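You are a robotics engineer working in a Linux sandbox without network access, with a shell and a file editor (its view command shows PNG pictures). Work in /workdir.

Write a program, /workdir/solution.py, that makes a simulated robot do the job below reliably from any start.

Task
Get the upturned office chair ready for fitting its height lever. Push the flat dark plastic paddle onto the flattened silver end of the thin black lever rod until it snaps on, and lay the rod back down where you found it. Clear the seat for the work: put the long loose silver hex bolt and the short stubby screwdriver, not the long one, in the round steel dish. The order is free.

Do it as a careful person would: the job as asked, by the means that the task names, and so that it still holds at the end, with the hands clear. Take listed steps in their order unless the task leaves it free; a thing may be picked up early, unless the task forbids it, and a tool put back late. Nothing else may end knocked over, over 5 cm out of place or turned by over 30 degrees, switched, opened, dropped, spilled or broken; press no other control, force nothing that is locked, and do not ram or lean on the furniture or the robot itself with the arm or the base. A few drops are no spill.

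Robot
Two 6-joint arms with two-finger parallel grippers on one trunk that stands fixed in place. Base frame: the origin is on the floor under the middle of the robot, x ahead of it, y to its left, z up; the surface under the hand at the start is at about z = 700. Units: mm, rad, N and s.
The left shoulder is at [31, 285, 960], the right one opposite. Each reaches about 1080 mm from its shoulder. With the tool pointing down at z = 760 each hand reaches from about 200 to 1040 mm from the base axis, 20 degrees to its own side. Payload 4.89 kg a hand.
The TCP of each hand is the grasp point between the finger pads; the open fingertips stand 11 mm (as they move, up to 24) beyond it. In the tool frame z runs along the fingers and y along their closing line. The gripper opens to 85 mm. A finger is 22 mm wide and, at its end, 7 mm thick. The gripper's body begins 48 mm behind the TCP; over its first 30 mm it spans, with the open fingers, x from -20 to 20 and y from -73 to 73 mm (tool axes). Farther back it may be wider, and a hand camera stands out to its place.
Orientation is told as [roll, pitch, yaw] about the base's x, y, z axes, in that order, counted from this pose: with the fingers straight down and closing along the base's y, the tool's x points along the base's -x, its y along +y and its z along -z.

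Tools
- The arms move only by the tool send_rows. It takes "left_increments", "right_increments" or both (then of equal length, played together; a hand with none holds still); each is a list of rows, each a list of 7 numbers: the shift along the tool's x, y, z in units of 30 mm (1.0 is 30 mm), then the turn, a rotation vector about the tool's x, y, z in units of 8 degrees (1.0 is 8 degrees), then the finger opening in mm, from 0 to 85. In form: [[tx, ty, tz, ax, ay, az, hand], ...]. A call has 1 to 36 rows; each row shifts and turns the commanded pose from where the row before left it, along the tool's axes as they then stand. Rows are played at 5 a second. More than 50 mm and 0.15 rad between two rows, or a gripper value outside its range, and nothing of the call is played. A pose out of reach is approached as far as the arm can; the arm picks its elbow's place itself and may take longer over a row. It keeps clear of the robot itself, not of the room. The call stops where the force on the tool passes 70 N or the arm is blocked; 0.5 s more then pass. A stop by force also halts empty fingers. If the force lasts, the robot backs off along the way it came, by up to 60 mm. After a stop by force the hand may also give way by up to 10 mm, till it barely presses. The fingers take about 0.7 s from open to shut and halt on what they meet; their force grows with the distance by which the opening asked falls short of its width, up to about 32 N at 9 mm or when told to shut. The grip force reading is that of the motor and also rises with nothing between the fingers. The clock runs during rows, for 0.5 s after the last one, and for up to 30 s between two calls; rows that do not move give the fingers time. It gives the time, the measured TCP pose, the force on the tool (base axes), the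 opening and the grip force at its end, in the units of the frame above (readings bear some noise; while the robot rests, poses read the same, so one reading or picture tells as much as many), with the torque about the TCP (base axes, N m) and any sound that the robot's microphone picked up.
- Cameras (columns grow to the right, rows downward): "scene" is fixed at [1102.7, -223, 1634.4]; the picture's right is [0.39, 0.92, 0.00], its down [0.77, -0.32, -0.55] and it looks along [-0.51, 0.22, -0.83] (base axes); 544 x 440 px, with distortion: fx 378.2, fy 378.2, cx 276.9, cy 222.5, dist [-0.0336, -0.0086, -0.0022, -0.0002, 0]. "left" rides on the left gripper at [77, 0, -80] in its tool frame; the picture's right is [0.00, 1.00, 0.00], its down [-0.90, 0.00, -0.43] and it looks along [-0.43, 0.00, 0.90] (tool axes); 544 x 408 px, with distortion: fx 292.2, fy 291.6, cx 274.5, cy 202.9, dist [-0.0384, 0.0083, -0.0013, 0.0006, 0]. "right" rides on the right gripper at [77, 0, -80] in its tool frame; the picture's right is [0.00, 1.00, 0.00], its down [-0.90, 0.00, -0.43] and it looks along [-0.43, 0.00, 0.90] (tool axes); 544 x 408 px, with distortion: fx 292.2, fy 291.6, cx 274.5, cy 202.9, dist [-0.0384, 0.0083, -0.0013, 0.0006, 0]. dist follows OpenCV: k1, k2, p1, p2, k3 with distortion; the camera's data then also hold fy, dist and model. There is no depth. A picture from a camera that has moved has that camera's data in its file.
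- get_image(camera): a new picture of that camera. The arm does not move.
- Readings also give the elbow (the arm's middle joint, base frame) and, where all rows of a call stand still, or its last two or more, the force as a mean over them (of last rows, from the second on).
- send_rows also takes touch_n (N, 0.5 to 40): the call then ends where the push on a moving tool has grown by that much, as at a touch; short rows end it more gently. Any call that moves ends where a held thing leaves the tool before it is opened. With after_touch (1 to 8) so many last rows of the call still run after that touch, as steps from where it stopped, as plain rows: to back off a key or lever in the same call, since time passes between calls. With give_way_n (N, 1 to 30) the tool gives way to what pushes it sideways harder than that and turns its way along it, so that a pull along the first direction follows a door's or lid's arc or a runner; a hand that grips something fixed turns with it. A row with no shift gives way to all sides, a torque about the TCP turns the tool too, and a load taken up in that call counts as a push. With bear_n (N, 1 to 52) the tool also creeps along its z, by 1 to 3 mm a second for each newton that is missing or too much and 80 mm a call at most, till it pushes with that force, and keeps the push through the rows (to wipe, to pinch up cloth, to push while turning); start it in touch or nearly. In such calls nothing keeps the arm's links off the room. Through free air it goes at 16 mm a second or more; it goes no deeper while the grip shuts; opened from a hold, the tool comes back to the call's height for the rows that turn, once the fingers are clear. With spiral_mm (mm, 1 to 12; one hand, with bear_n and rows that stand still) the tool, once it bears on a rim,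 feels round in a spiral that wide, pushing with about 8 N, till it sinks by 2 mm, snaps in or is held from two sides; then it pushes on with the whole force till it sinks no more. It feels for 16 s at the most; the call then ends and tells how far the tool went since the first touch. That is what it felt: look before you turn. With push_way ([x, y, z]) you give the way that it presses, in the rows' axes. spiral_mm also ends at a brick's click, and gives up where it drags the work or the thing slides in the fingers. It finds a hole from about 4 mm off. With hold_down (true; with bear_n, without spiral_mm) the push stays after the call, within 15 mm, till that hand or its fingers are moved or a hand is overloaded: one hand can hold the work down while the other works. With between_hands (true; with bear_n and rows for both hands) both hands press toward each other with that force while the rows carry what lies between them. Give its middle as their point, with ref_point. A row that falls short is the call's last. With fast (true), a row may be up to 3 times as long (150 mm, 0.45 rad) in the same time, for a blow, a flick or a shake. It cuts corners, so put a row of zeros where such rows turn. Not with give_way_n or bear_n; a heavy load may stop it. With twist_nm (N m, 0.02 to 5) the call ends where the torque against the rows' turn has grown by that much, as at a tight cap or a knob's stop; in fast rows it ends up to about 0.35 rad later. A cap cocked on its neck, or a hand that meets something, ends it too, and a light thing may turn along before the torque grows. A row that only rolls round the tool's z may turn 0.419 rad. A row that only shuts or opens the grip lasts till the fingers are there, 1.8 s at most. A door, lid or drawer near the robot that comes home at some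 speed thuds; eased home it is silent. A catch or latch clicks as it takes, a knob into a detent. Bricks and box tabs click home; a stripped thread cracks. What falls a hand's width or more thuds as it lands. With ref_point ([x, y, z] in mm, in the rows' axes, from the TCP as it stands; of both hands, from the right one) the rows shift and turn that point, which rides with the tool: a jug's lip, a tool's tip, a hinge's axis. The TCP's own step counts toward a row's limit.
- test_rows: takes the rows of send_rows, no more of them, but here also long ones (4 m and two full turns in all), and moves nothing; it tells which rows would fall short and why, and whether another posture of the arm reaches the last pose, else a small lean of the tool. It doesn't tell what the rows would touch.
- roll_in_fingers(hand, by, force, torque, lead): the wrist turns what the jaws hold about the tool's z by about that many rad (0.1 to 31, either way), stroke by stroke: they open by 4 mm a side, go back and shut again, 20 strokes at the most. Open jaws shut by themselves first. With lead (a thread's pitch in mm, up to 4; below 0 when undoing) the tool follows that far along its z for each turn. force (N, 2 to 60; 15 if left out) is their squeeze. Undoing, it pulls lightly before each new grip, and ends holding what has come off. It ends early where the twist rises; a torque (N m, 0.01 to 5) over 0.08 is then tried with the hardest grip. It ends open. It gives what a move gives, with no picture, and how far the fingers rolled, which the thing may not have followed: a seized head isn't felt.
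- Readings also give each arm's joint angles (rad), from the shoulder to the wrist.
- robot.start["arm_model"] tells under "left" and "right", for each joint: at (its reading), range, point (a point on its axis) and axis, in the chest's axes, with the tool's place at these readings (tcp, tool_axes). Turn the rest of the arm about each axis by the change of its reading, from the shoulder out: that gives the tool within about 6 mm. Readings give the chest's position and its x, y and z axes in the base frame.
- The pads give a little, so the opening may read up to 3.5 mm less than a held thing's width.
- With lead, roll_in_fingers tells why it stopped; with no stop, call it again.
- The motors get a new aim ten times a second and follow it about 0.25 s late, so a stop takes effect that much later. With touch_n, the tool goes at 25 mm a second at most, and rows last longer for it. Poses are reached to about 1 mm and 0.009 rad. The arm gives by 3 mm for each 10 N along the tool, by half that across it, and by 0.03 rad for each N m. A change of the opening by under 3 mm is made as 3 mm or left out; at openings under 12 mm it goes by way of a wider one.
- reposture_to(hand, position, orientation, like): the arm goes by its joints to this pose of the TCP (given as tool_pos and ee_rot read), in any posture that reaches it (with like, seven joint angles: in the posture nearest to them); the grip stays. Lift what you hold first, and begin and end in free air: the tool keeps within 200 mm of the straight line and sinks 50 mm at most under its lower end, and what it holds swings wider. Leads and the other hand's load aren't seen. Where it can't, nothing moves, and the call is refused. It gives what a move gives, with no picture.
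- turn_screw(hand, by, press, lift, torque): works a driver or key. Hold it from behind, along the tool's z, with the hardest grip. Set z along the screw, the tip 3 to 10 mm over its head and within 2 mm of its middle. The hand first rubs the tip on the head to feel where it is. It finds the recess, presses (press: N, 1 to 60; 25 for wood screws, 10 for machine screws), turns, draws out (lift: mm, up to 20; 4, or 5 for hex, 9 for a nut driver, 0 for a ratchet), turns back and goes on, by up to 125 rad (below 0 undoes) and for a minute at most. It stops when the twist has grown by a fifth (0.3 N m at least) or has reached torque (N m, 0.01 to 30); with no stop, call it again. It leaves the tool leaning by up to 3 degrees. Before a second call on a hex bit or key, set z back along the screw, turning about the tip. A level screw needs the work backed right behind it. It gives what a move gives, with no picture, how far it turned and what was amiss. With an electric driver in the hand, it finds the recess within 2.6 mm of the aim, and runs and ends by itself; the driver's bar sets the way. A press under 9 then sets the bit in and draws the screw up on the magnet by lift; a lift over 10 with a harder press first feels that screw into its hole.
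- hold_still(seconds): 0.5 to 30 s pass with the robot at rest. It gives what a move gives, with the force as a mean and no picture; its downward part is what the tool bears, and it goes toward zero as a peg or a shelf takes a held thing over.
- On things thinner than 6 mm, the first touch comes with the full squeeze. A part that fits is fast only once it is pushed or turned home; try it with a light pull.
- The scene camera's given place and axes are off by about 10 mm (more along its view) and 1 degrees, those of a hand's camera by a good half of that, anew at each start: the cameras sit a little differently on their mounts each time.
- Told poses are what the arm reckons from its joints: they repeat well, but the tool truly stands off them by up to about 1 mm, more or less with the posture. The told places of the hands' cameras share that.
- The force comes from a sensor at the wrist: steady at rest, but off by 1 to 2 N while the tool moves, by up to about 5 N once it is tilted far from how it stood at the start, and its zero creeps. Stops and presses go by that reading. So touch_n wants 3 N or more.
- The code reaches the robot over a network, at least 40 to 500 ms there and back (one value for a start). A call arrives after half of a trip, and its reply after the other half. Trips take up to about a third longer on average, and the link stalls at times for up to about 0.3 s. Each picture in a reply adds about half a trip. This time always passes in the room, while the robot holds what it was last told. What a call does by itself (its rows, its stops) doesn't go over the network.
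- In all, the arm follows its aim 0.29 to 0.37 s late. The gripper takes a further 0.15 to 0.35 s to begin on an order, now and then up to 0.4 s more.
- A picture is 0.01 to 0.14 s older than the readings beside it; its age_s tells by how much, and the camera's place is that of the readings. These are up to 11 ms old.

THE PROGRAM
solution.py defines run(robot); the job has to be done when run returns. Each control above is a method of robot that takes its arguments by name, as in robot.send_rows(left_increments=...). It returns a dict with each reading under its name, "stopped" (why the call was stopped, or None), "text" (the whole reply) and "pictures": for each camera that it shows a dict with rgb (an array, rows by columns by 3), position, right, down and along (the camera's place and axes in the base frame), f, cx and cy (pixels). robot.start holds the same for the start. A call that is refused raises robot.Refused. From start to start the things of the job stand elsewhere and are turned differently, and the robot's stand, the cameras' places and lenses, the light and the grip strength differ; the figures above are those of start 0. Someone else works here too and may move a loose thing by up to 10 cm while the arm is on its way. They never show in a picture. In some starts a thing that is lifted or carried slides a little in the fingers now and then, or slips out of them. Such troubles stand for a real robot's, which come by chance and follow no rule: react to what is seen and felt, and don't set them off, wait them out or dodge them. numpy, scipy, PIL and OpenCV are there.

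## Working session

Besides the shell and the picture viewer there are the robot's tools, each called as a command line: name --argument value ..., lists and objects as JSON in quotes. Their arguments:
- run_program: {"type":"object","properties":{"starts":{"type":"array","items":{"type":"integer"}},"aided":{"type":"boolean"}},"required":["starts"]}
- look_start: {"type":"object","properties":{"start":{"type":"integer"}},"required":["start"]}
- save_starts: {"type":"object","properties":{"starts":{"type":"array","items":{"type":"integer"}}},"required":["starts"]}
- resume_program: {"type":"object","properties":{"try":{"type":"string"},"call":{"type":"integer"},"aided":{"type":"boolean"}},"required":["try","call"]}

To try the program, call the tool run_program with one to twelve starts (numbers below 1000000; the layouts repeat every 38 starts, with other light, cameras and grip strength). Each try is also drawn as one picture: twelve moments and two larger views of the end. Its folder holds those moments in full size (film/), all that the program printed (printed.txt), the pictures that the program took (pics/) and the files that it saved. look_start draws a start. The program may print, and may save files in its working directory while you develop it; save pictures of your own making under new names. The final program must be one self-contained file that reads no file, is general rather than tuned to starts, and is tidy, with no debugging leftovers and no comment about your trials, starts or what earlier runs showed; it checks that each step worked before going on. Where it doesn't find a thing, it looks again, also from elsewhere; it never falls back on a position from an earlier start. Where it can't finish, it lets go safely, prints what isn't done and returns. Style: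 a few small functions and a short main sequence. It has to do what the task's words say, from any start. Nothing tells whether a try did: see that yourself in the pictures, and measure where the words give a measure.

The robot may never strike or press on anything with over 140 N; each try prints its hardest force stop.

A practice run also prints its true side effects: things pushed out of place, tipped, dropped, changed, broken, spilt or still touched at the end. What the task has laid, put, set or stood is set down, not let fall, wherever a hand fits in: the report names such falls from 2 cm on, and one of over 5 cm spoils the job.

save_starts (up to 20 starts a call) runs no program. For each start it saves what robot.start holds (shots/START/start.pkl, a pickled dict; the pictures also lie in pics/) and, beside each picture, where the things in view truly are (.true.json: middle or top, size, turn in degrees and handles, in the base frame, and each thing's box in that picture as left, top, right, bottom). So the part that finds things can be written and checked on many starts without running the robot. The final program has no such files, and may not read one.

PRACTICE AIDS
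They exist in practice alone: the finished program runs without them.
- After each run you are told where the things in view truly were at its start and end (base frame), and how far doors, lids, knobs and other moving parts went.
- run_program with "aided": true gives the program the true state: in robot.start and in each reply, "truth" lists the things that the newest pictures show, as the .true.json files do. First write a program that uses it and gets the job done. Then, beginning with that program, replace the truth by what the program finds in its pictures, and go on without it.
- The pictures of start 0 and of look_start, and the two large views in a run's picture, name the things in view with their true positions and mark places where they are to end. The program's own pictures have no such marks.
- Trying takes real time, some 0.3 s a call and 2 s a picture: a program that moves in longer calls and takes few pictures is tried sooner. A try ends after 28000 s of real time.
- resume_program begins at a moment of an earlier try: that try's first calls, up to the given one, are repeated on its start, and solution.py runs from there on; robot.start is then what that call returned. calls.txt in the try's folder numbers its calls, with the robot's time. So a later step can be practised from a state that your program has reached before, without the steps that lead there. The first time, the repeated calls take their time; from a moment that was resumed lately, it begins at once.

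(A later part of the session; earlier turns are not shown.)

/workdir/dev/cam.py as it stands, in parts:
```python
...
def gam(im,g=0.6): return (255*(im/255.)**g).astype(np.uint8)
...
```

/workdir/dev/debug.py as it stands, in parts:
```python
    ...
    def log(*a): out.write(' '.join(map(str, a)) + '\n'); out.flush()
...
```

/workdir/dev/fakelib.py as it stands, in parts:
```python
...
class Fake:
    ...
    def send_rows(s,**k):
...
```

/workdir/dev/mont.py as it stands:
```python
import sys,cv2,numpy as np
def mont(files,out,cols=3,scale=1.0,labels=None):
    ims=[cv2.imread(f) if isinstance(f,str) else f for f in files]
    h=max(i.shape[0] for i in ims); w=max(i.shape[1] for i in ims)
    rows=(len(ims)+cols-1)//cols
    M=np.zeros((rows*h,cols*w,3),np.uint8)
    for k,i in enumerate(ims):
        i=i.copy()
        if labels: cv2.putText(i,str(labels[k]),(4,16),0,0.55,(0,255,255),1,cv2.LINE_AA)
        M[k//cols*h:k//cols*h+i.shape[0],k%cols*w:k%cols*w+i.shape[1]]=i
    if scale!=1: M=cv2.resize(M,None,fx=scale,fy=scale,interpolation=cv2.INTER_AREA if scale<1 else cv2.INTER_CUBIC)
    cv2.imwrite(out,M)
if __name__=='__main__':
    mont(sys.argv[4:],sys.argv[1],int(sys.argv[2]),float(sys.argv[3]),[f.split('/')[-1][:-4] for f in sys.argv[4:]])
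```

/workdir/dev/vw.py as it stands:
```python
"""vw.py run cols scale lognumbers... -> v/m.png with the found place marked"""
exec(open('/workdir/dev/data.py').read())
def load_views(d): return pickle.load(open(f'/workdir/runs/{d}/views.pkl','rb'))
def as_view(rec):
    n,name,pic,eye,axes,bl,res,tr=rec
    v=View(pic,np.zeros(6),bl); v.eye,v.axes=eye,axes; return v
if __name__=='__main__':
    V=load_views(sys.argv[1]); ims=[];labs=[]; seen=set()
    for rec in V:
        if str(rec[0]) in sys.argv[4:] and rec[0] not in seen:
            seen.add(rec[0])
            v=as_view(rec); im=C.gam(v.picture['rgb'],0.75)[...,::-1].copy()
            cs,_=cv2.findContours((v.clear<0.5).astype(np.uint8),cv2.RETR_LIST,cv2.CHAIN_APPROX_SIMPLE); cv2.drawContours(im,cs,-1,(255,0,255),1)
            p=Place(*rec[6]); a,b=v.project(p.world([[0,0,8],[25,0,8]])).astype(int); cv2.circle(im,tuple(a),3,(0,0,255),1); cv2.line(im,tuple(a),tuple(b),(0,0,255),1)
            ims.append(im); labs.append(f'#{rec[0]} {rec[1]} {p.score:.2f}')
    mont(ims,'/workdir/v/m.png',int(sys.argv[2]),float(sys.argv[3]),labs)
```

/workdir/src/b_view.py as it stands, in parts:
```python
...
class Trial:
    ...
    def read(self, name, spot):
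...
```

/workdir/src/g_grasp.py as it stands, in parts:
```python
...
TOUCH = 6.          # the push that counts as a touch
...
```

```bash
cd /workdir && cat > dev/lg.sh <<'EOF'
#!/bin/bash
# lg.sh run [grep pattern]: compact log
sed -e 's/the force on the tool changed by as much as was asked.*/TOUCH/' -e 's/stopped in row/@row/' -e "s/{'touch_n': \([0-9.]*\)}/T\1/" -e 's/  */ /g' -e 's/\.0\([],]\)/\1/g' /workdir/runs/$1/log.txt | grep -E "${2:-.}" | cut -c1-${3:-230}
EOF
chmod +x dev/lg.sh; dev/lg.sh 014_start47 | head -42
```

```text
 #26 sight bolt r280 (870.9,-50.4,770 y-145.1 s0.95) true [868, -54, 779] y-148.0 tilt0
 #26 sight bolt r280 (867.6,-53,770 y-148.3 s0.96) true [868, -54, 779] y-148.0 tilt0
 #26 sight stubby r280 (869.8,-55.7,770 y-148.8 s0.48) true [968, -424, 786] y-23.0 tilt0
 #26 sight stubby r280 (911.4,41.7,770 y-158.6 s0.61) true [968, -424, 786] y-23.0 tilt0
chair (969.4,-239.2,770 y-29.6 s0.31) mounts [-1.2 2.7 -7.6] [1. 2.4 0.4]
 #28 sight paddle r260 (310.9,-169.2,700 y-44.0 s0.79) true [312, -171, 707] y-135.0 tilt90
 #28 sight rod r260 (397.4,-6.9,700 y-45.4 s0.88) true [397, -7, 708] y-135.0 tilt92
 #28 sight dish r260 (348.2,-322.4,700 y0.0 s0.27) true [792, 215, 721] y-153.0 tilt0
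 #31 sight dish r260 (792.3,218.4,700 y0.0 s0.62) true [792, 215, 721] y-153.0 tilt0
 #33 sight dish r130 (794,215.8,700 y0.0 s0.75) true [792, 215, 721] y-153.0 tilt0
 #35 sight rod r130 (395.8,-7.9,700 y-45.1 s0.90) true [397, -7, 708] y-135.0 tilt92
 #37 sight paddle r130 (311.2,-171.5,700 y-44.7 s0.71) true [312, -171, 707] y-135.0 tilt90
 #39 sight bolt r130 (868.2,-53.7,770 y-146.7 s0.94) true [868, -54, 779] y-148.0 tilt0
#39 PICK bolt left tilt30 roll0 sk0 (1, 6.7, 10, 28, 0, 0) hv90 c22
 #41 sight bolt r30 (867.5,-55.1,770 y32.4 s0.93) true [868, -54, 779] y-148.0 tilt0
 #45 t100 left 3r [863.2 -56.6 798.5] F [-1.4 -1.4 0.1] gap 9.6 39.0 
 #46 t102 left 5r [863.3 -56.5 823.3] F [-1.2 -1.5 -0.5] gap 9.6 39.8 
 #47 t104 left 15r [734.7 -19.9 793.3] F [-0.9 -1.6 -0.5] gap 0.0 31.8 @row 8 (left hand): the held thing left the tool; the commanded pose is now the measured one
PRINT the left hand did not arrive: @row 8 (left hand): the held thing left the tool; the commanded pose is now the measured one
#47 RECOVER
 #54 sight stubby r260 (948.7,-127,770 y-58.3 s0.46) true [968, -424, 786] y-23.0 tilt0
 #56 sight stubby r260 (911.3,42.2,770 y-158.0 s0.59) true [968, -424, 786] y-23.0 tilt0
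 #59 sight stubby r260 (967.7,-422,770 y-25.1 s0.94) true [968, -424, 786] y-23.0 tilt0
 #61 sight stubby r130 (966.7,-422.7,770 y-23.3 s0.97) true [968, -424, 786] y-23.0 tilt0
#61 PICK stubby right tilt30 roll0 sk0 (-20, 15, 32, 52, 0, 0) hv45 c19
 #63 sight stubby r30 (964.7,-444.6,770 y160.8 s0.35) true [968, -424, 786] y-23.0 tilt0
PRINT the stubby has moved
#63 RECOVER
 #66 sight bolt r60 (688.9,-36.3,700 y-179.8 s0.87) true [690, -35, 707] y175.0 tilt60
 #68 sight bolt r60 (688.6,-36.7,700 y-179.1 s0.81) true [690, -35, 707] y175.0 tilt60
 #70 sight rod r130 (397,-5.6,700 y-45.3 s0.95) true [397, -7, 708] y-135.0 tilt92
 #72 sight paddle r130 (312.6,-169.5,700 y-45.4 s0.72) true [312, -171, 707] y-135.0 tilt90
#72 PICK rod right tilt0 roll0 sk0 (-20, 7.2, 8, 30, 0, 0) hv90 c3
 #74 sight rod r30 (396.7,-4.9,700 y-45.3 s0.73) true [397, -7, 708] y-135.0 tilt92
 #78 t177 right 3r [383.5 9.3 726.3] F [ 0.1 -0.6 0.8] gap 7.9 39.5 
 #79 t179 right 5r [383. 9.1 751.2] F [ 0.2 -0.6 -1.2] gap 7.9 39.8 
 #80 t182 right 11r [ 527.9 -137.6 748.1] F [-0.1 0.2 -0.4] gap 7.9 39.9 
#80 PICK paddle left tilt0 roll0 sk0 (-12, 7, 46, 66, 0, 0) hv90 c4
 #82 sight paddle r30 (311.8,-171.3,700 y-45.2 s0.69) true [312, -171, 707] y-135.0 tilt90
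 #86 t197 left 3r [ 304.8 -162. 723.9] F [-0.2 -0.2 -0.2] gap 45.9 39.8 
 #87 t199 left 5r [ 304.6 -162. 749. ] F [-0.1 0.1 -1. ] gap 45.9 39.7 
 #88 t202 left 10r [392.1 -2.2 746.7] F [ 0. -0.1 -0.3] gap 45.9 39.2 
```

```bash
cd /workdir && dev/lg.sh 014_start67 | sed -n 8,42p
```

```text
 #30 sight paddle r260 (641.5,-197.6,700 y0.3 s0.66) true [641, -200, 707] y-90.0 tilt90
 #33 sight dish r260 (686.7,371.5,700 y0.0 s0.86) true [685, 371, 721] y-35.0 tilt0
 #35 sight dish r130 (686.3,370.3,700 y0.0 s0.78) true [685, 371, 721] y-35.0 tilt0
 #37 sight rod r130 (584.4,-24.2,700 y0.1 s0.85) true [586, -24, 708] y-90.0 tilt92
 #39 sight paddle r130 (640.9,-200.2,700 y0.3 s0.67) true [641, -200, 707] y-90.0 tilt90
 #41 sight bolt r130 (998.2,294.9,770 y43.2 s0.94) true [1000, 296, 779] y42.0 tilt0
#41 PICK bolt left tilt30 roll0 sk0 (1, 6.7, 10, 28, 0, 0) hv90 c20
 #43 sight bolt r30 (999.4,295.5,770 y43.3 s0.95) true [1000, 296, 779] y42.0 tilt0
 #47 t107 left 3r [995.7 293.6 798.4] F [-0.2 -1. -0.7] gap 9.6 31.0 
 #48 t108 left 5r [995.8 293.5 822.7] F [-0.2 -1.9 -1.4] gap 9.6 30.9 
 #49 t117 left 36r [772.2 201.9 798.4] F [ 0.2 -1.3 -0.1] gap 9.6 30.5 
 #50 t124 left 30r [633. 152.1 758.4] F [ 0.2 -0.7 0.5] gap 9.6 31.0 
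#50 SET [632.2 151.7 728.2]
 inhand bolt [ 1.1 -0.9 0.3] dyaw -0.5 tilt 1
 #52 t125 left 4r T6.0 [632.4 151.9 741.8] F [-0.2 -0.7 0.3] gap 9.6 31.0 
 #53 t128 left 18r T4.0 [632.5 151.6 728.5] F [-0.3 -0.7 2. ] gap 9.6 31.0 @row 12 (left hand): TOUCH
 #54 t129 left 1r [632.6 151.6 729.1] F [-0.3 -1.2 0.7] gap 9.6 30.8 
 #59 sight bolt r60 (632.1,147.6,700 y-103.5 s0.85) true [631, 147, 709] y-106.0 tilt0
 #61 sight bolt r60 (632.3,149.9,700 y-105.1 s0.81) true [631, 147, 709] y-106.0 tilt0
 #63 sight bolt r60 (631.7,148.9,700 y-105.0 s0.86) true [631, 147, 709] y-106.0 tilt0
 #65 sight bolt r130 (632.6,148.4,700 y-103.5 s0.85) true [631, 147, 709] y-106.0 tilt0
#65 PICK bolt left tilt0 roll0 sk0 (1, 6.7, 10, 28, 0, 0) hv90 c2
 #67 sight bolt r30 (630.9,144.8,700 y-104.7 s0.85) true [631, 147, 709] y-106.0 tilt0
 #71 t166 left 3r [632.2 147.2 726.5] F [ 0.1 -1.7 0.4] gap 9.6 30.9 
 #72 t168 left 5r [632.1 147.1 751.6] F [ 0.4 0. -0.5] gap 9.6 30.6 
 #73 t170 left 11r [667. 291.6 789.9] F [-0.9 -0.7 0.1] gap 0.0 24.4 @row 8 (left hand): the held thing left the tool; the commanded pose is now the measured one
PRINT the left hand did not arrive: @row 8 (left hand): the held thing left the tool; the commanded pose is now the measured one
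#73 RECOVER
 #79 sight stubby r130 (1081.4,154.6,770 y6.0 s0.95) true [1080, 155, 786] y5.0 tilt0
#79 PICK stubby left tilt40 roll0 sk0 (-20, 15, 32, 52, 0, 0) hv90 c17
 #81 sight stubby r30 (1082.1,155.2,770 y6.0 s0.95) true [1080, 155, 786] y5.0 tilt0
 #85 t196 left 3r [1061.1 152.6 796.2] F [-0.2 -2.2 0. ] gap 31.7 30.9 
 #86 t199 left 5r [1060.9 152.7 821.8] F [ 0. -1.7 -1.3] gap 31.7 31.3 
 #87 t207 left 36r [912.1 184.3 853.8] F [ 0. -1.5 -0.4] gap 31.7 30.6 
 #88 t215 left 36r [753.9 101.1 771.6] F [ 0.7 -0.5 0.7] gap 31.7 30.7 
```

```bash
cd /workdir && dev/lg.sh 014_start43 '.' 200 | grep -v "r260\|r280" | sed -n 5,85p
```

```text
 #41 sight bolt r130 (937.2,250,770 y-27.8 s0.94) true [937, 251, 779] y-28.0 tilt0
#41 PICK bolt left tilt30 roll0 sk0 (11, 6, 10, 28, 0, 8) hv90 c45
 #43 sight bolt r30 (942,247.4,770 y-28.4 s0.90) true [937, 251, 779] y-28.0 tilt0
 #47 t108 left 3r [942.1 247.3 798.9] F [-0.3 0. 0.3] gap 9.6 42.1 
 #48 t110 left 5r [942.2 247.2 823.2] F [-0.5 -0.1 -1. ] gap 9.6 42.2 
 #49 t118 left 36r [640.6 295.9 839. ] F [ 0.7 -0.3 -0.2] gap 9.6 41.6 
 #50 t123 left 20r [597.6 268.4 758.9] F [ 0.7 -0.3 0. ] gap 9.6 42.1 
#50 SET [598. 267.6 728.2]
 inhand bolt [-0. -0.4 -2.2] dyaw -1.7 tilt 7
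 #52 t125 left 4r T6.0 [598. 267.8 742.8] F [ 0.2 -0.6 0.1] gap 9.6 41.6 
 #53 t128 left 18r T4.0 [597.7 268.3 729.3] F [ 0.6 -0.4 1.4] gap 9.6 42.0 @row 12 (left hand): TOUCH
 #54 t129 left 1r [597.9 268.6 730.3] F [ 0.5 -0.1 0. ] gap 9.6 41.5 
 #59 sight bolt r60 (601.4,263.2,700 y128.6 s0.88) true [602, 265, 709] y128.0 tilt0
 #61 sight bolt r60 (598.9,265.4,700 y131.0 s0.87) true [602, 265, 709] y128.0 tilt0
 #63 sight bolt r60 (601.4,263.2,700 y130.2 s0.83) true [602, 265, 709] y128.0 tilt0
 #65 sight bolt r130 (601.4,262.7,700 y130.0 s0.89) true [602, 265, 709] y128.0 tilt0
#65 PICK bolt left tilt0 roll0 sk0 (1, 6.7, 10, 28, 0, 0) hv90 c2
 #67 sight bolt r30 (605,259,700 y128.7 s0.85) true [602, 265, 709] y128.0 tilt0
 #71 t168 left 3r [600.7 262.9 726.5] F [0.2 0.6 0.3] gap 9.6 42.1 
 #72 t170 left 5r [600.7 262.5 751.3] F [ 0.2 -0.1 -0.8] gap 9.6 41.2 
 #73 t172 left 8r [549.4 358.7 805.4] F [ 0.6 -0.3 -0.9] gap 9.6 41.6 
 #74 sight dish r120 (506.7,323.2,700 y0.0 s0.66) true [507, 323, 721] y-48.0 tilt0
 #75 t174 left 5r [564.3 368.8 885.9] F [ 0.4 0.2 -0.6] gap 9.6 42.0 
 #76 sight dish r130 (505.1,323.1,700 y0.0 s0.79) true [507, 323, 721] y-48.0 tilt0
 #77 t177 left 8r [463.6 345.6 880.9] F [ 0.1 -0.1 -1. ] gap 9.6 41.7 
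 #78 sight dish r130 (505.5,323.8,700 y0.0 s0.72) true [507, 323, 721] y-48.0 tilt0
 #79 t179 left 5r [485.7 319.2 804.9] F [-0.4 0.2 0.3] gap 0.0 29.8 @row 5 (left hand): the held thing left the tool; the commanded pose is now the measured one
PRINT the left hand did not arrive: @row 5 (left hand): the held thing left the tool; the commanded pose is now the measured one
#79 RECOVER
 #85 sight stubby r130 (1045.7,31.2,770 y-102.3 s0.93) true [1046, 31, 786] y-102.0 tilt0
#85 PICK stubby left tilt44 roll-20 sk36 (-20, 15, 32, 62.8, 0, 0) hv90 c95
 #88 sight stubby r30 (1047.6,29.9,770 y-104.5 s0.93) true [1046, 31, 786] y-102.0 tilt0
 #92 t213 left 3r [1039.6 54.8 809.4] F [-1.3 0.3 6.3] gap 33.2 41.9 
 #93 t215 left 5r [1039.6 55. 829.6] F [-0.5 0. -1.2] gap 27.6 41.5 
 #94 t220 left 36r [896.8 63.8 868. ] F [ 0.6 -0.3 -0.1] gap 0.0 33.3 heard: thud @row 20 (left hand): the held thing left the tool; the commanded pose is now the measured one
PRINT the left hand did not arrive: @row 20 (left hand): the held thing left the tool; the commanded pose is now the measured one
#94 RECOVER
 #99 sight bolt r60 (457.6,303.4,714 y113.6 s0.52) true [466, 317, 720] y117.0 tilt119
 #101 sight bolt r60 (456.3,316,714 y102.2 s0.68) true [466, 317, 720] y117.0 tilt119
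 #103 sight rod r130 (484.5,-25.1,700 y-0.2 s0.73) true [486, -24, 708] y-90.0 tilt92
 #105 sight paddle r130 (540,-200.8,700 y-0.2 s0.74) true [541, -200, 707] y-90.0 tilt90
#105 PICK rod left tilt30 roll0 sk0 (-20, 7.2, 8, 30, 0, 0) hv90 c18
 #107 sight rod r30 (484.3,-24.8,700 y-0.2 s0.80) true [486, -24, 708] y-90.0 tilt92
 #111 t253 left 3r [469. -24.9 728.3] F [0.9 0.7 0.4] gap 8.0 41.5 
 #112 t254 left 5r [468.3 -24.7 753. ] F [ 0.3 0.5 -1.7] gap 8.0 41.9 
 #113 t257 left 9r [635.6 -25.6 751.1] F [ 0. 0.8 -1.3] gap 8.0 42.0 
#113 PICK paddle right tilt0 roll0 sk0 (-12, 7, 46, 66, 0, 0) hv90 c3
 #115 sight paddle r30 (543,-199.5,700 y0.0 s0.71) true [541, -200, 707] y-90.0 tilt90
 #119 t272 right 3r [ 527.5 -200.3 723.3] F [ 0.1 -0.4 0.3] gap 46.0 41.4 
 #120 t273 right 5r [ 527.3 -200.4 747.8] F [ 0.1 0. -0.8] gap 46.0 41.9 
 #121 t277 right 11r [439.3 -24.1 746.4] F [-0.4 -0.4 -0.1] gap 46.0 41.4 
#121 PUSH (514.5,-25.3,730 y-0.2 s0.00)
 inhand rod [ 1.3 0.7 -0.1] dyaw 0.2 tilt 90
 inhand paddle [ 1.8 -0.9 -8.1] dyaw 0.2 tilt 87
 #124 t278 right 3r T6.0 [456.1 -24.5 746.3] F [-0.5 -0.6 -0.5] gap 46.0 41.8 
 #125 t286 right 33r T4.0 [515.4 -25. 745.5] F [-0.7 -0.4 -0.9] gap 46.0 41.3 
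pushed False
 #126 t292 right 26r [440.6 -24.3 746.4] F [ 0.8 -0.3 -0.4] gap 46.0 41.5 
PRINT the paddle did not snap on
#126 RECOVER
 #128 t296 right 12r [ 529.3 -200.4 752.8] F [-0.5 0. -0.4] gap 46.0 41.6 
#128 SET [ 528. -200.8 723.3]
 inhand rod [ 1.4 0.7 -1. ] dyaw -0.8 tilt 88
 inhand paddle [ 1.8 -0.4 -7.5] dyaw -0.4 tilt 87
 #131 t298 right 4r T6.0 [ 529.1 -200.4 736.6] F [ 0. -0.2 0. ] gap 46.0 40.7 
 #132 t300 right 18r T4.0 [ 529.3 -200.4 732.7] F [-0.1 -0.1 0.9] gap 46.0 41.5 @row 7 (right hand): TOUCH
 #133 t301 right 1r [ 529.3 -200.6 733.3] F [ 0.2 -0.1 -0.2] gap 46.0 41.8 
 #138 t314 left 9r [468.3 -24.6 758. ] F [ 0.3 0.6 -1. ] gap 8.0 42.0 
#138 SET [468.5 -25.1 728.2]
 inhand rod [ 1.7 -0.3 -0.8] dyaw 0.2 tilt 90
 #140 t316 left 4r T6.0 [468.3 -24.8 742.1] F [ 0.2 0.8 -0.9] gap 8.0 42.3 
 #141 t319 left 18r T4.0 [468.3 -24.9 728.3] F [0.5 0.6 0.7] gap 8.0 41.9 @row 12 (left hand): TOUCH
 #142 t320 left 1r [468.3 -24.9 729. ] F [ 0.5 0.3 -1. ] gap 8.0 41.4 
 #147 sight rod r130 (483.8,-25.6,700 y-0.0 s0.95) true [486, -25, 708] y-90.0 tilt92
 #149 sight paddle r130 (541.8,-200.4,700 y-0.4 s0.71) true [544, -200, 707] y-91.0 tilt90
#149 PICK rod left tilt30 roll0 sk0 (-20, 7.2, 8, 30, 0, 0) hv90 c17
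 #151 sight rod r30 (483.6,-25.2,700 y-0.1 s0.82) true [486, -25, 708] y-90.0 tilt92
 #155 t347 left 3r [467.9 -25.4 729.2] F [0.2 0.4 0.4] gap 8.0 41.8 
 #156 t349 left 5r [467.3 -25.2 753.4] F [-0.4 0.8 -1.6] gap 8.0 41.9 
 #157 t351 left 9r [634.6 -25.2 751.1] F [ 0. 0.9 -1.7] gap 8.0 41.2 
#157 PICK paddle right tilt0 roll0 sk0 (-12, 7, 46, 66, 0, 0) hv90 c3
```

```bash
cd /workdir && dev/lg.sh 014_start43 '.' 200 | grep -v "r260\|r280" | sed -n '86,140p' | grep -v "4r T6\| 1r \| 3r \[\| 5r \["; echo; for s in 53 38 56 54 64 67; do echo "== $s"; dev/lg.sh 014_start$s 'PICK|PRINT|inhand|heard|left the tool|pushed' 170; done
```

```text
 #159 sight paddle r30 (544.9,-199.3,700 y-0.3 s0.71) true [544, -200, 707] y-91.0 tilt90
 #165 t370 right 12r [436.7 -25.9 746.3] F [ 0.4 -0.4 -0.3] gap 46.0 41.6 
#165 PUSH (513.8,-25.6,730 y-0.0 s0.00)
 inhand rod [ 1.6 0.3 -1.1] dyaw 0.1 tilt 90
 inhand paddle [ 3.3 -0.2 -0.1] dyaw 0.0 tilt 90
 #168 t372 right 3r T6.0 [453.9 -25.9 746.5] F [-0.5 -0.1 -0.5] gap 46.0 41.5 
 #169 t376 right 33r T4.0 [478.6 -25.7 746.3] F [-0.9 -0.1 -0.4] gap 46.0 41.1 @row 16 (right hand): TOUCH
 #171 t395 right 10r {'bear_n': 22, 'spiral_mm': 4} [482.6 -29.8 745.7] F [-8. 1.2 0.4] gap 46.0 41.4 the right tool went since the first touch: [1.7, -4.2, -0.6]
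 #173 t413 right 10r {'bear_n': 22, 'spiral_mm': 4} [483.9 -33.2 742.9] F [-8.3 0.4 -0.1] gap 46.0 41.3 the right tool went since the first touch: [2.3, -3.2, -2]
 #175 t431 right 10r {'bear_n': 22, 'spiral_mm': 4} [484.9 -37.5 742.1] F [-8. 1.2 0.6] gap 46.0 41.7 the right tool went since the first touch: [2.3, -4.2, -1.1]
 #177 t449 right 10r {'bear_n': 22, 'spiral_mm': 4} [485.9 -40.7 745.4] F [-7.6 1.7 -0.7] gap 46.0 41.1 the right tool went since the first touch: [2.4, -3.1, 3.5]
pushed False
 #178 t453 right 17r [440.6 -25.9 745.2] F [ 0.1 -0.3 -0.5] gap 46.0 41.2 
PRINT the paddle did not snap on
#178 RECOVER
 #180 t457 right 11r [ 529.2 -200.6 752.6] F [-0.7 0.9 -0.6] gap 46.0 41.7 
#180 SET [ 529.8 -200.3 723.3]
 inhand rod [ 6.4 1.2 -2.5] dyaw 3.1 tilt 89
 inhand paddle [ 2.8 -0.3 0.7] dyaw 0.7 tilt 90
 #184 t462 right 18r T4.0 [ 529.4 -200.3 723.4] F [ 0.2 -0.5 0.3] gap 46.0 41.2 @row 12 (right hand): TOUCH
 #190 t476 left 9r [468.2 -25.4 757.7] F [ 0.3 -0.1 -0.8] gap 8.0 41.1 
#190 SET [467.9 -25.6 728.2]
 inhand rod [ 5.9 0.4 -5.5] dyaw 0.1 tilt 87
 #193 t480 left 18r T4.0 [467.8 -25.8 731.3] F [0.2 0.5 0.8] gap 8.0 41.7 @row 10 (left hand): TOUCH
 #199 sight rod r130 (488.6,-26.4,700 y0.1 s0.94) true [490, -26, 708] y-90.0 tilt92
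 #201 sight paddle r130 (542.1,-201.4,700 y-0.5 s0.71) true [544, -201, 707] y-91.0 tilt90
#201 PICK rod left tilt30 roll0 sk0 (-20, 7.2, 8, 30, 0, 0) hv90 c18
 #203 sight rod r30 (488.6,-26.1,700 y0.1 s0.85) true [490, -26, 708] y-90.0 tilt92
 #209 t512 left 9r [639.3 -26.2 751.2] F [-0.2 0.3 -1.4] gap 8.0 41.8 
#209 PICK paddle right tilt0 roll0 sk0 (-12, 7, 46, 66, 0, 0) hv90 c3
 #211 sight paddle r30 (545.2,-200.1,700 y-0.2 s0.70) true [544, -201, 707] y-91.0 tilt90
 #217 t531 right 11r [443.1 -26.7 745.8] F [ 0. -0.7 -0.5] gap 46.0 41.7 
#217 PUSH (518.6,-26.3,730 y0.1 s0.00)
 inhand rod [ 1.6 0.2 -2. ] dyaw -0.4 tilt 89
 inhand paddle [ 2. -0.4 -5.5] dyaw -0.3 tilt 87
 #220 t533 right 3r T6.0 [460.3 -26.2 745.9] F [ 0.1 0. -0.7] gap 46.0 41.8 
 #221 t540 right 33r T4.0 [519.6 -25.9 745.8] F [-0.3 -0.3 -1.1] gap 46.0 41.5 
pushed False
 #222 t546 right 26r [444.7 -27.2 746.6] F [ 0.1 -0.5 -0.6] gap 46.0 41.5 
PRINT the paddle did not snap on
#222 RECOVER

== 53
#41 PICK bolt left tilt40 roll0 sk24 (0, 6, 58, 83.2, 90, 30) hv90 c107
PRINT the bolt is not between the fingers
#53 PICK stubby right tilt41 roll10 sk0 (-14, 15, 32, 43, 0, 12) hv90 c42
 inhand stubby [ 1.9 -0.6 0. ] dyaw 0.0 tilt 0
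#78 PICK stubby left tilt0 roll0 sk0 (-20, 15, 32, 52, 0, 0) hv90 c1
 inhand stubby [ 0.9 0.1 -0.5] dyaw -0.1 tilt 0
#109 PICK rod left tilt15 roll0 sk0 (-20, 7.2, 8, 30, 0, 0) hv90 c16
#118 PICK paddle right tilt0 roll0 sk0 (-12, 7, 46, 66, 0, 0) hv90 c1
 inhand rod [ 1.5 -0.7 -0. ] dyaw 0.5 tilt 90
 inhand paddle [ 1.5 -0.2 -1.1] dyaw -0.6 tilt 90
 #132 t320 right 10r {'bear_n': 22, 'spiral_mm': 4} [ 568.8 -125. 743.9] F [-1.2 -0.2 -0.7] gap 46.1 30.3 the right tool went since the first touch: [36.4, -0.9, -2.8] he
pushed True
 inhand lever [ 5.3 -0.5 -0.2] dyaw 0.5 tilt 92
== 38
#39 PICK bolt left tilt60 roll0 sk24 (-8, 7.3, 10, 35.2, 0, 8) hv90 c65
 inhand bolt [-1.8 0.1 -1.8] dyaw -0.7 tilt 9
#63 PICK bolt left tilt0 roll0 sk0 (1, 6.7, 10, 28, 0, 0) hv90 c2
 inhand bolt [ 4. -0.1 0.5] dyaw -1.0 tilt 1
#88 PICK stubby right tilt40 roll0 sk0 (-20, 15, 32, 52, 0, 0) hv90 c17
 inhand stubby [-1.5 0.6 0. ] dyaw 0.3 tilt 0
#113 PICK stubby right tilt0 roll0 sk0 (-20, 15, 32, 52, 0, 0) hv90 c2
 inhand stubby [ 0.7 0.4 -0. ] dyaw -0.0 tilt 1
#144 PICK rod left tilt0 roll0 sk0 (-20, 7.2, 8, 30, 0, 0) hv90 c3
#152 PICK paddle right tilt0 roll0 sk0 (-12, 7, 46, 66, 0, 0) hv90 c2
 inhand rod [ 0.6 -0.5 -0. ] dyaw 0.3 tilt 90
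 inhand paddle [-0.3 -0.5 0.6] dyaw 0.4 tilt 90
 #166 t365 right 10r {'bear_n': 22, 'spiral_mm': 4} [ 416.9 -184.7 744.7] F [-0.6 -0.2 -0.1] gap 46.0 34.8 the right tool went since the first touch: [6.9, 3.1, -0.5] hea
pushed True
 inhand lever [ 1.8 -0.2 -0.5] dyaw 0.3 tilt 91
== 56
#41 PICK bolt left tilt30 roll0 sk0 (0, 6, 58, 76, 90, 30) hv90 c58
 inhand bolt [-0.1 -1.8 1.2] dyaw -1.2 tilt 2
#65 PICK bolt right tilt0 roll0 sk0 (1, 6.7, 10, 28, 0, 0) hv90 c1
 #73 t170 right 23r [594.3 180.5 795.7] F [-0.1 -0.3 0.2] gap 0.0 29.8 @row 19 (right hand): the held thing left the tool; the commanded pose is now the measured one
PRINT the right hand did not arrive: @row 19 (right hand): the held thing left the tool; the commanded pose is now the measured one
#79 PICK stubby left tilt41 roll-10 sk24 (-20, 15, 32, 59.2, 0, 0) hv90 c55
 inhand stubby [ 0.6 -0.6 -1.9] dyaw -2.4 tilt 3
#103 PICK stubby left tilt0 roll0 sk0 (-20, 15, 32, 52, 0, 0) hv90 c1
 inhand stubby [-0.2 -0.1 -3.2] dyaw 0.2 tilt 1
#139 PICK rod left tilt0 roll0 sk0 (-20, 7.2, 8, 30, 0, 0) hv90 c6
#148 PICK paddle right tilt0 roll0 sk0 (-12, 7, 46, 66, 0, 0) hv90 c3
 inhand rod [ 0.3 0. -0.6] dyaw 0.1 tilt 90
 inhand paddle [ 0.7 -0.1 -7.8] dyaw 0.1 tilt 87
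pushed False
PRINT the paddle did not snap on
 inhand rod [-0.1 0.3 -0.9] dyaw 0.0 tilt 89
 inhand paddle [ 0.9 0.3 -7.6] dyaw 0.3 tilt 88
 inhand rod [ 1.1 -0.2 -0.2] dyaw -0.0 tilt 90
#186 PICK rod left tilt0 roll0 sk0 (-20, 7.2, 8, 30, 0, 0) hv90 c1
#194 PICK paddle right tilt0 roll0 sk0 (-12, 7, 46, 66, 0, 0) hv90 c3
 inhand rod [ 2.1 -0.1 -0.2] dyaw -0.2 tilt 90
 inhand paddle [ 3.1 -0.2 0.2] dyaw 1.7 tilt 90
 #208 t460 right 10r {'bear_n': 22, 'spiral_mm': 4} [613.6 -75.4 744.6] F [-1.7 -0.1 -0.5] gap 46.4 36.5 the right tool went since the first touch: [5.2, 6.1, -0.7] heard
pushed True
 inhand lever [ 1.9 0.2 -1.1] dyaw -0.0 tilt 92
== 54
#39 PICK bolt left tilt0 roll0 sk0 (1, 6.7, 10, 28, 0, 0) hv45 c15
PRINT the bolt is not between the fingers
#51 PICK stubby left tilt30 roll0 sk0 (-20, 15, 32, 52, 0, 0) hv90 c14
 inhand stubby [-0.5 0.4 -1.2] dyaw 0.5 tilt 0
#75 PICK stubby left tilt0 roll0 sk0 (-20, 15, 32, 52, 0, 0) hv90 c1
 inhand stubby [-0.6 -0.7 -0.2] dyaw -0.4 tilt 1
#105 PICK rod left tilt0 roll0 sk0 (-20, 7.2, 8, 30, 0, 0) hv90 c54
#114 PICK paddle right tilt0 roll0 sk0 (-12, 7, 46, 66, 0, 0) hv90 c3
 inhand rod [ 2.7 0.5 -1.1] dyaw -0.2 tilt 90
 inhand paddle [ 0.2 -0.3 1.4] dyaw -0.7 tilt 90
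 #128 t286 right 10r {'bear_n': 22, 'spiral_mm': 4} [606.2 -23.7 744.7] F [-1. -1. -0.5] gap 46.0 44.9 the right tool went since the first touch: [23.1, 23.3, 0] heard: s
pushed True
 inhand lever [ 1.7 1.1 -1.4] dyaw 0.5 tilt 91
== 64
#41 PICK bolt right tilt50 roll0 sk-24 (-8, 7.3, 10, 35.2, 0, 8) hv90 c64
 inhand bolt [ 0.3 0. -1.2] dyaw -0.7 tilt 0
#66 PICK bolt left tilt0 roll0 sk0 (1, 6.7, 10, 28, 0, 0) hv90 c4
 inhand bolt [ 1.7 -0.7 0.2] dyaw -1.0 tilt 0
#94 PICK stubby right tilt30 roll0 sk0 (-20, 15, 32, 52, 0, 0) hv45 c19
PRINT the stubby has moved
#106 PICK rod right tilt0 roll0 sk0 (-20, 7.2, 8, 30, 0, 0) hv90 c3
#115 PICK paddle left tilt0 roll0 sk0 (-12, 7, 46, 66, 0, 0) hv90 c2
 inhand paddle [ 1.4 1. -1.5] dyaw 0.4 tilt 90
 inhand rod [1.3 0. 0.2] dyaw 0.0 tilt 90
 #135 t397 left 10r {'bear_n': 22, 'spiral_mm': 4} [515.4 -58.8 755.8] F [-1.2 0.4 0.3] gap 46.0 26.3 the left tool went since the first touch: [5.6, -5.7, -0.1] heard: s
pushed True
 inhand lever [ 2.1 -0.4 -1. ] dyaw 0.2 tilt 88
== 67
#41 PICK bolt left tilt30 roll0 sk0 (1, 6.7, 10, 28, 0, 0) hv90 c20
 inhand bolt [ 1.1 -0.9 0.3] dyaw -0.5 tilt 1
#65 PICK bolt left tilt0 roll0 sk0 (1, 6.7, 10, 28, 0, 0) hv90 c2
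 #73 t170 left 11r [667. 291.6 789.9] F [-0.9 -0.7 0.1] gap 0.0 24.4 @row 8 (left hand): the held thing left the tool; the commanded pose is now the measured one
PRINT the left hand did not arrive: @row 8 (left hand): the held thing left the tool; the commanded pose is now the measured one
#79 PICK stubby left tilt40 roll0 sk0 (-20, 15, 32, 52, 0, 0) hv90 c17
 inhand stubby [-1.6 -0.2 0.3] dyaw -1.2 tilt 0
#105 PICK stubby left tilt0 roll0 sk0 (-20, 15, 32, 52, 0, 0) hv90 c3
 inhand stubby [ 3.7 -0. -3.5] dyaw 0.2 tilt 2
#136 PICK rod left tilt0 roll0 sk0 (-20, 7.2, 8, 30, 0, 0) hv90 c6
#145 PICK paddle right tilt0 roll0 sk0 (-12, 7, 46, 66, 0, 0) hv90 c3
 inhand rod [ 0.9 -0.6 -2.2] dyaw -0.0 tilt 90
 inhand paddle [-0.1 -0.7 -1.5] dyaw -0.1 tilt 90
 #159 t384 right 10r {'bear_n': 22, 'spiral_mm': 4} [617.3 -20. 743. ] F [-0.5 -1.1 -0.8] gap 46.1 30.9 the right tool went since the first touch: [23.4, 26, -1.9] heard:
pushed True
 inhand lever [ 2.2 -0.6 -2.1] dyaw 0.8 tilt 93
```

```bash
cd /workdir && grep -n "get_image" runs/014_start43/calls.txt | awk '{printf "%s ",$0} END{print ""}' | cut -c1-600; ls runs/014_start43/pics | grep png | tr '\n' ' '; head -3 runs/014_start43/calls.txt | cut -c1-200
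```

```text
3:3 4.6 s get_image 4:4 4.8 s get_image 7:7 11.5 s get_image 9:9 14.6 s get_image 11:11 19.6 s get_image 13:13 23.3 s get_image 16:16 31.5 s get_image 18:18 34.6 s get_image 20:20 39.3 s get_image 22:22 43.0 s get_image 25:25 53.2 s get_image 28:28 65.0 s get_image 30:30 69.5 s get_image 32:32 73.0 s get_image 34:34 75.6 s get_image 36:36 79.1 s get_image 38:38 81.6 s get_image 41:41 91.9 s get_image 43:43 98.0 s get_image 51:51 123.1 s get_image 59:59 141.8 s get_image 61:61 144.7 s get_image 63:63 149.2 s get_image 65:65 152.3 s get_image 67:67 157.4 s get_image 74:74 172.4 s get_image 76:76
000_left.png 000_right.png 000_scene.png 003_left.png 004_right.png 008_left.png 011_left.png 013_left.png 016_left.png 020_right.png 023_right.png 025_right.png 028_right.png 032_left.png 038_right.png 040_right.png 043_right.png 045_right.png 048_right.png 050_right.png 055_left.png 058_left.png 069_left.png 080_left.png 082_left.png 084_left.png 087_left.png 090_left.png 098_left.png 100_left.png 103_left.png 111_left.png 115_left.png 128_left.png 130_left.png 132_left.png 135_left.png 137_left.png 146_right.png 154_left.png 155_right.png 162_left.png 163_right.png 173_left.png 182_left.png 184_left.png 187_left.png 196_right.png 203_left.png 204_right.png 221_left.png 222_right.png 232_left.png 240_left.png 242_left.png 244_left.png 253_right.png 261_left.png 262_right.png 268_left.png 269_right.png 1 2.1 s send_rows
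2 4.5 s send_rows
3 4.6 s get_image
```

```bash
cd /workdir && python3 - <<'EOF'
import sys,cv2; sys.path.insert(0,'dev')
from mont import mont
import cam as C
fs=['154_left','155_right','146_right','203_left','204_right','196_right']
mont([C.gam(cv2.imread(f'runs/014_start43/pics/{f}.png'),0.7) for f in fs],'v/m.png',3,1.0,fs)
EOF
```

```text
(no output)
```

View /workdir/v/m.png

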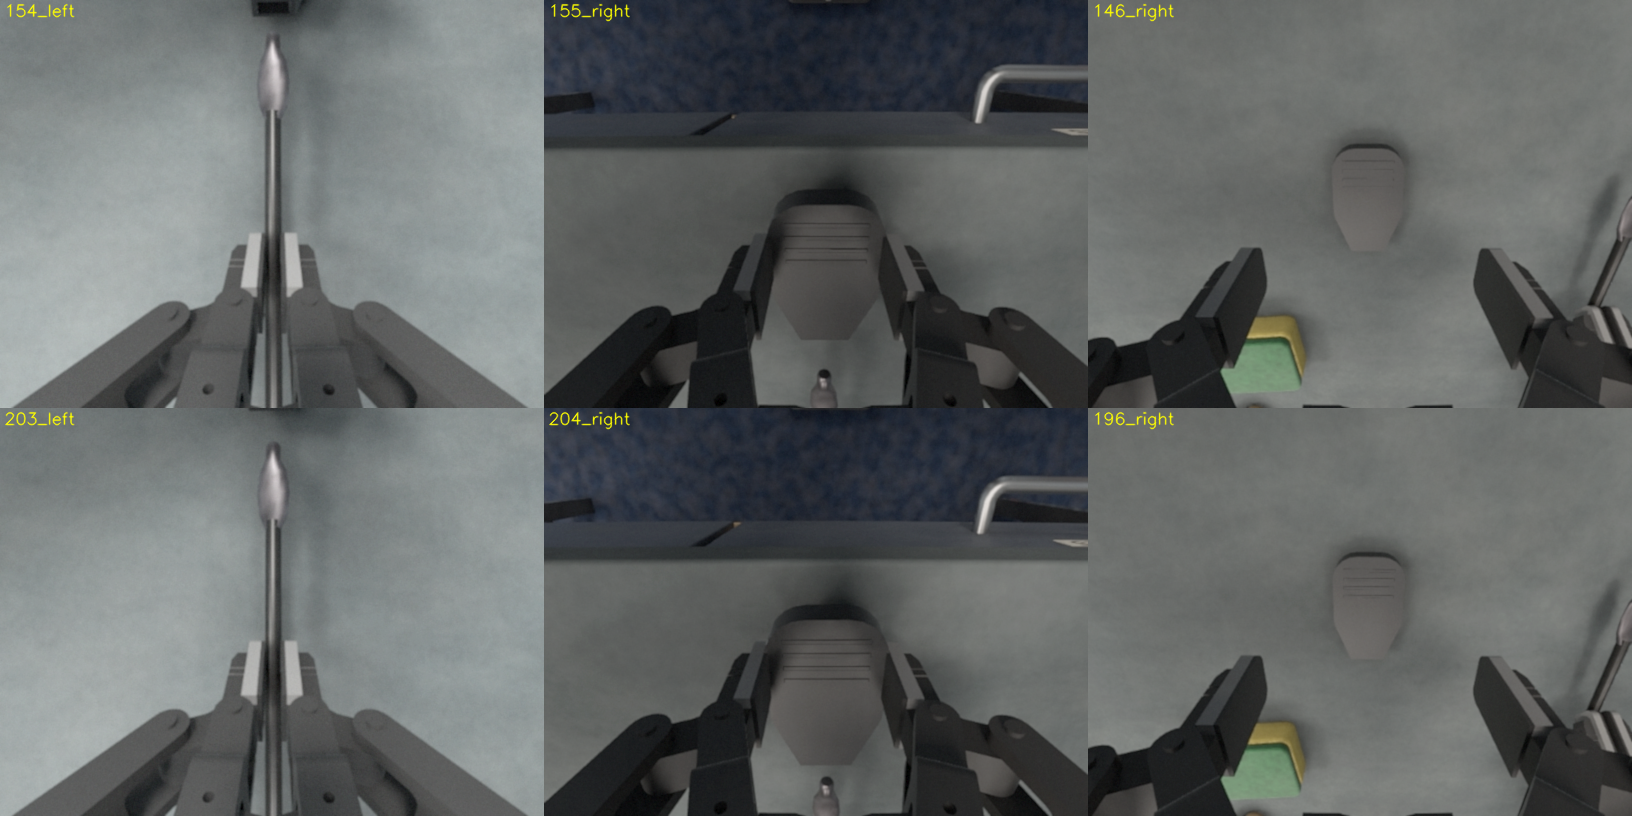

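```bash
cd /workdir && dev/lg.sh 014_start54 | sed -n '11,22p'; dev/lg.sh 014_start53 | sed -n '12,19p'; dev/lg.sh 014_start54 'sight bolt' | tail -3; python3 - <<'EOF'
exec(open('/workdir/dev/vw.py').read().split("if __name__")[0])
ims=[];labs=[]
for d,ns in (('014_start47',(63,)),('014_start54',(39,41,51)),('014_start53',(43,)),('014_start43',(88,))):
    for n in ns:
        rec=[r for r in load_views(d) if r[0]==n][0]
        v=as_view(rec); im=C.gam(v.picture['rgb'],0.7)[...,::-1].copy()
        cs,_=cv2.findContours((v.clear<0.5).astype(np.uint8),cv2.RETR_LIST,cv2.CHAIN_APPROX_SIMPLE); cv2.drawContours(im,cs,-1,(255,0,255),1)
        ims.append(im); labs.append(f'{d} #{n}')
mont(ims,'v/m.png',3,0.9,labs)
EOF
```

```text
 #36 sight paddle r130 (591.7,-199.6,700 y-0.8 s0.64) true [591, -200, 707] y-90.0 tilt90
 #39 sight bolt r130 (883,351.7,770 y-171.0 s0.95) true [883, 354, 779] y-173.0 tilt0
#39 PICK bolt left tilt0 roll0 sk0 (1, 6.7, 10, 28, 0, 0) hv45 c15
 #41 sight bolt r30 (888.1,352.4,770 y-171.0 s0.96) true [883, 354, 779] y-173.0 tilt0
 #45 t107 left 3r [881.5 351.3 795.7] F [ 0.5 -0.4 0.3] gap 0.0 36.6 
PRINT the bolt is not between the fingers
#45 RECOVER
 #51 sight stubby r130 (954.8,153.1,770 y-163.1 s0.96) true [954, 154, 786] y-164.0 tilt0
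#51 PICK stubby left tilt30 roll0 sk0 (-20, 15, 32, 52, 0, 0) hv90 c14
 #53 sight stubby r30 (960,154.2,770 y-163.6 s0.97) true [954, 154, 786] y-164.0 tilt0
 #57 t134 left 3r [974.6 159.5 797.5] F [ 0.1 -2.4 1.1] gap 31.6 44.8 
 #58 t135 left 5r [974.4 159.6 822.5] F [ 0.6 -1.9 -0.6] gap 31.6 45.1 
 #38 sight paddle r130 (590.4,-300.7,700 y-0.3 s0.79) true [591, -300, 707] y-90.0 tilt90
 #41 sight bolt r130 (1022.3,115.3,770 y-110.1 s0.96) true [1021, 113, 779] y-112.0 tilt0
#41 PICK bolt left tilt40 roll0 sk24 (0, 6, 58, 83.2, 90, 30) hv90 c107
 #43 sight bolt r30 (1022.4,115.8,770 y-111.3 s0.95) true [1021, 113, 779] y-112.0 tilt0
 #47 t111 left 3r [1016.5 115.2 795.1] F [1.5 0.4 2.1] gap 20.3 31.1 
PRINT the bolt is not between the fingers
#47 RECOVER
 #53 sight stubby r130 (995,1,770 y-109.9 s0.93) true [993, 0, 786] y-110.0 tilt0
 #41 sight bolt r30 (888.1,352.4,770 y-171.0 s0.96) true [883, 354, 779] y-173.0 tilt0
 #99 sight bolt r60 (846.7,354,770 y32.0 s0.53) true [983, 356, 779] y-172.0 tilt0
 #101 sight bolt r60 (844,365.7,770 y-115.2 s0.44) true [983, 356, 779] y-172.0 tilt0
```

View /workdir/v/m.png

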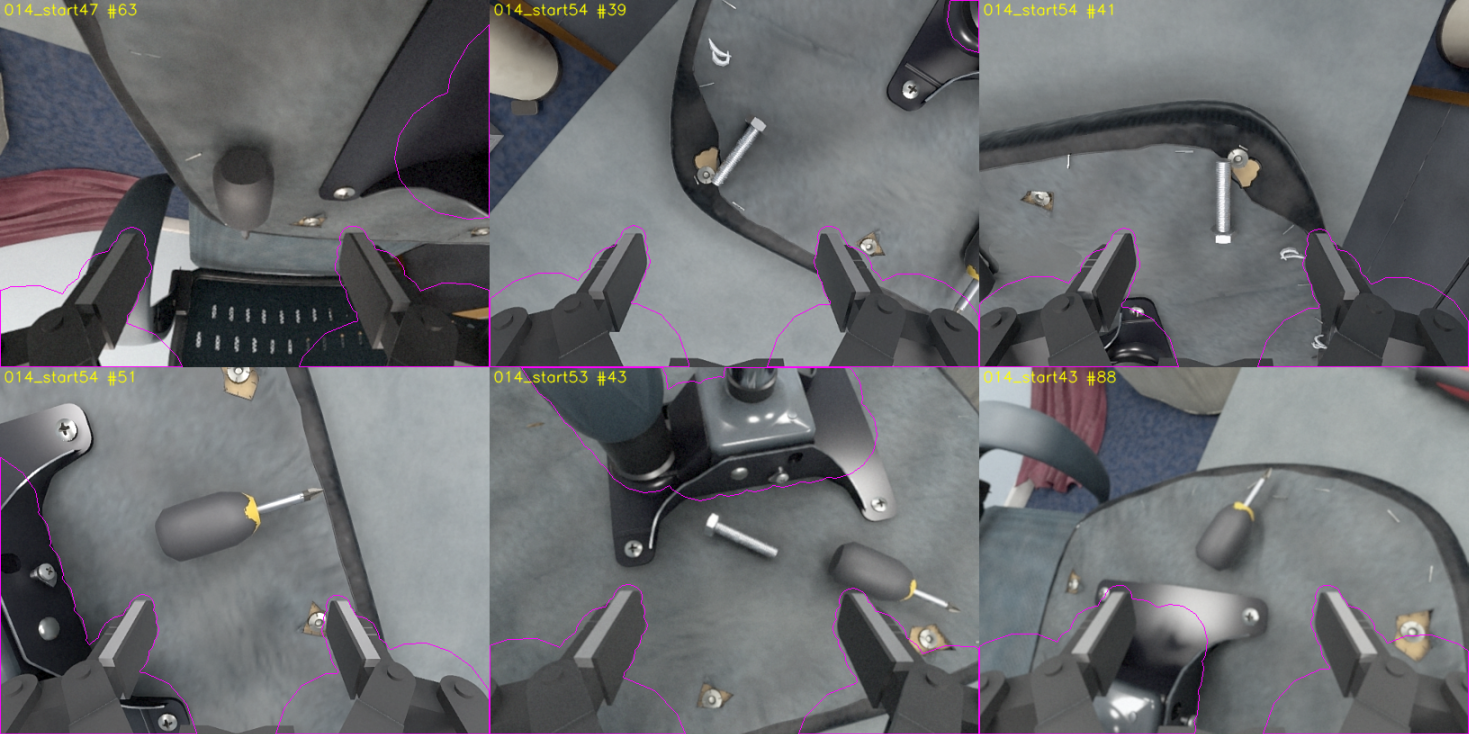

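```bash
cd /workdir && dev/lg.sh 014_start38 | grep -A8 PUSH | cut -c1-260; cat > dev/peck.py <<'EOF'
import numpy as np
from scipy.spatial.transform import Rotation
DOWN=np.diag([-1.,1,-1])
def run(robot):
    S={'r':robot.start}
    def pose(h): return np.array(S['r'][h+'_tool_pos']),Rotation.from_euler('xyz',S['r'][h+'_ee_rot']).as_matrix()@DOWN
    p0,R=pose('right'); way=pose('left')[0]-p0; way[2]=0; way/=np.linalg.norm(way); way=R[:,0]*np.sign(R[:,0]@way); side=np.cross([0,0,1.],way)
    aim=[p0.copy()]
    def go(t,step,**k):
        d=t-aim[0]; n=int(np.linalg.norm(d)/step)+1
        S['r']=robot.send_rows(right_increments=[list(d@R/30/n)+[0,0,0,0]]*n,**k)
        aim[0]=pose('right')[0] if S['r']['stopped'] else t
    for dy,dz in [(0,z) for z in (0,-1,1,-2,2,-3,3,-4,4,-5,5,-6,6,-8,8,-10,10)]+[(y,0) for y in (-3,3,-5,5,-7,7)]:
        b=p0+dy*side+[0,0,dz]+17*way
        go(b,8); go(b+30*way,1.8,touch_n=4)
        d1=(pose('right')[0]-p0)@way-25; st=bool(S['r']['stopped']); f=np.array(S['r']['left_force'])@way; d2=f2=np.nan
        if st:
            go(b+30*way,1.0,touch_n=7); d2=(pose('right')[0]-p0)@way-25; f2=np.array(S['r']['left_force'])@way
        print(dy,dz,'depth %.1f F%.1f'%(d1,f),st,'then %.1f F%.1f'%(d2,f2),np.round(S['r']['left_force'],1))
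        go(b,4)
EOF
cp dev/peck.py solution.py
```

```text
#160 PUSH (415.1,-184.8,730 y19.6 s0.00)
 inhand rod [ 0.6 -0.5 -0. ] dyaw 0.3 tilt 90
 inhand paddle [-0.3 -0.5 0.6] dyaw 0.4 tilt 90
 #163 t353 right 3r T6.0 [ 359.2 -206.4 745.7] F [ 0. -0.3 -0.1] gap 46.0 34.1 
 #164 t360 right 33r T4.0 [ 407.8 -188.5 744.9] F [-0.9 0.6 -0.9] gap 46.0 35.2 @row 31 (right hand): TOUCH
 #165 t361 right 1r [ 406. -189.3 745.5] F [-0.1 -0.1 0. ] gap 46.0 34.9 
 #166 t365 right 10r {'bear_n': 22, 'spiral_mm': 4} [ 416.9 -184.7 744.7] F [-0.6 -0.2 -0.1] gap 46.0 34.8 the right tool went since the first touch: [6.9, 3.1, -0.5] heard: snap @row 10 (right hand): it sank and bears again, or i
pushed True
 #167 t366 right 1r [ 416.5 -185. 744.6] F [ 1.6 1.2 -0.3] gap 46.0 34.8 
```

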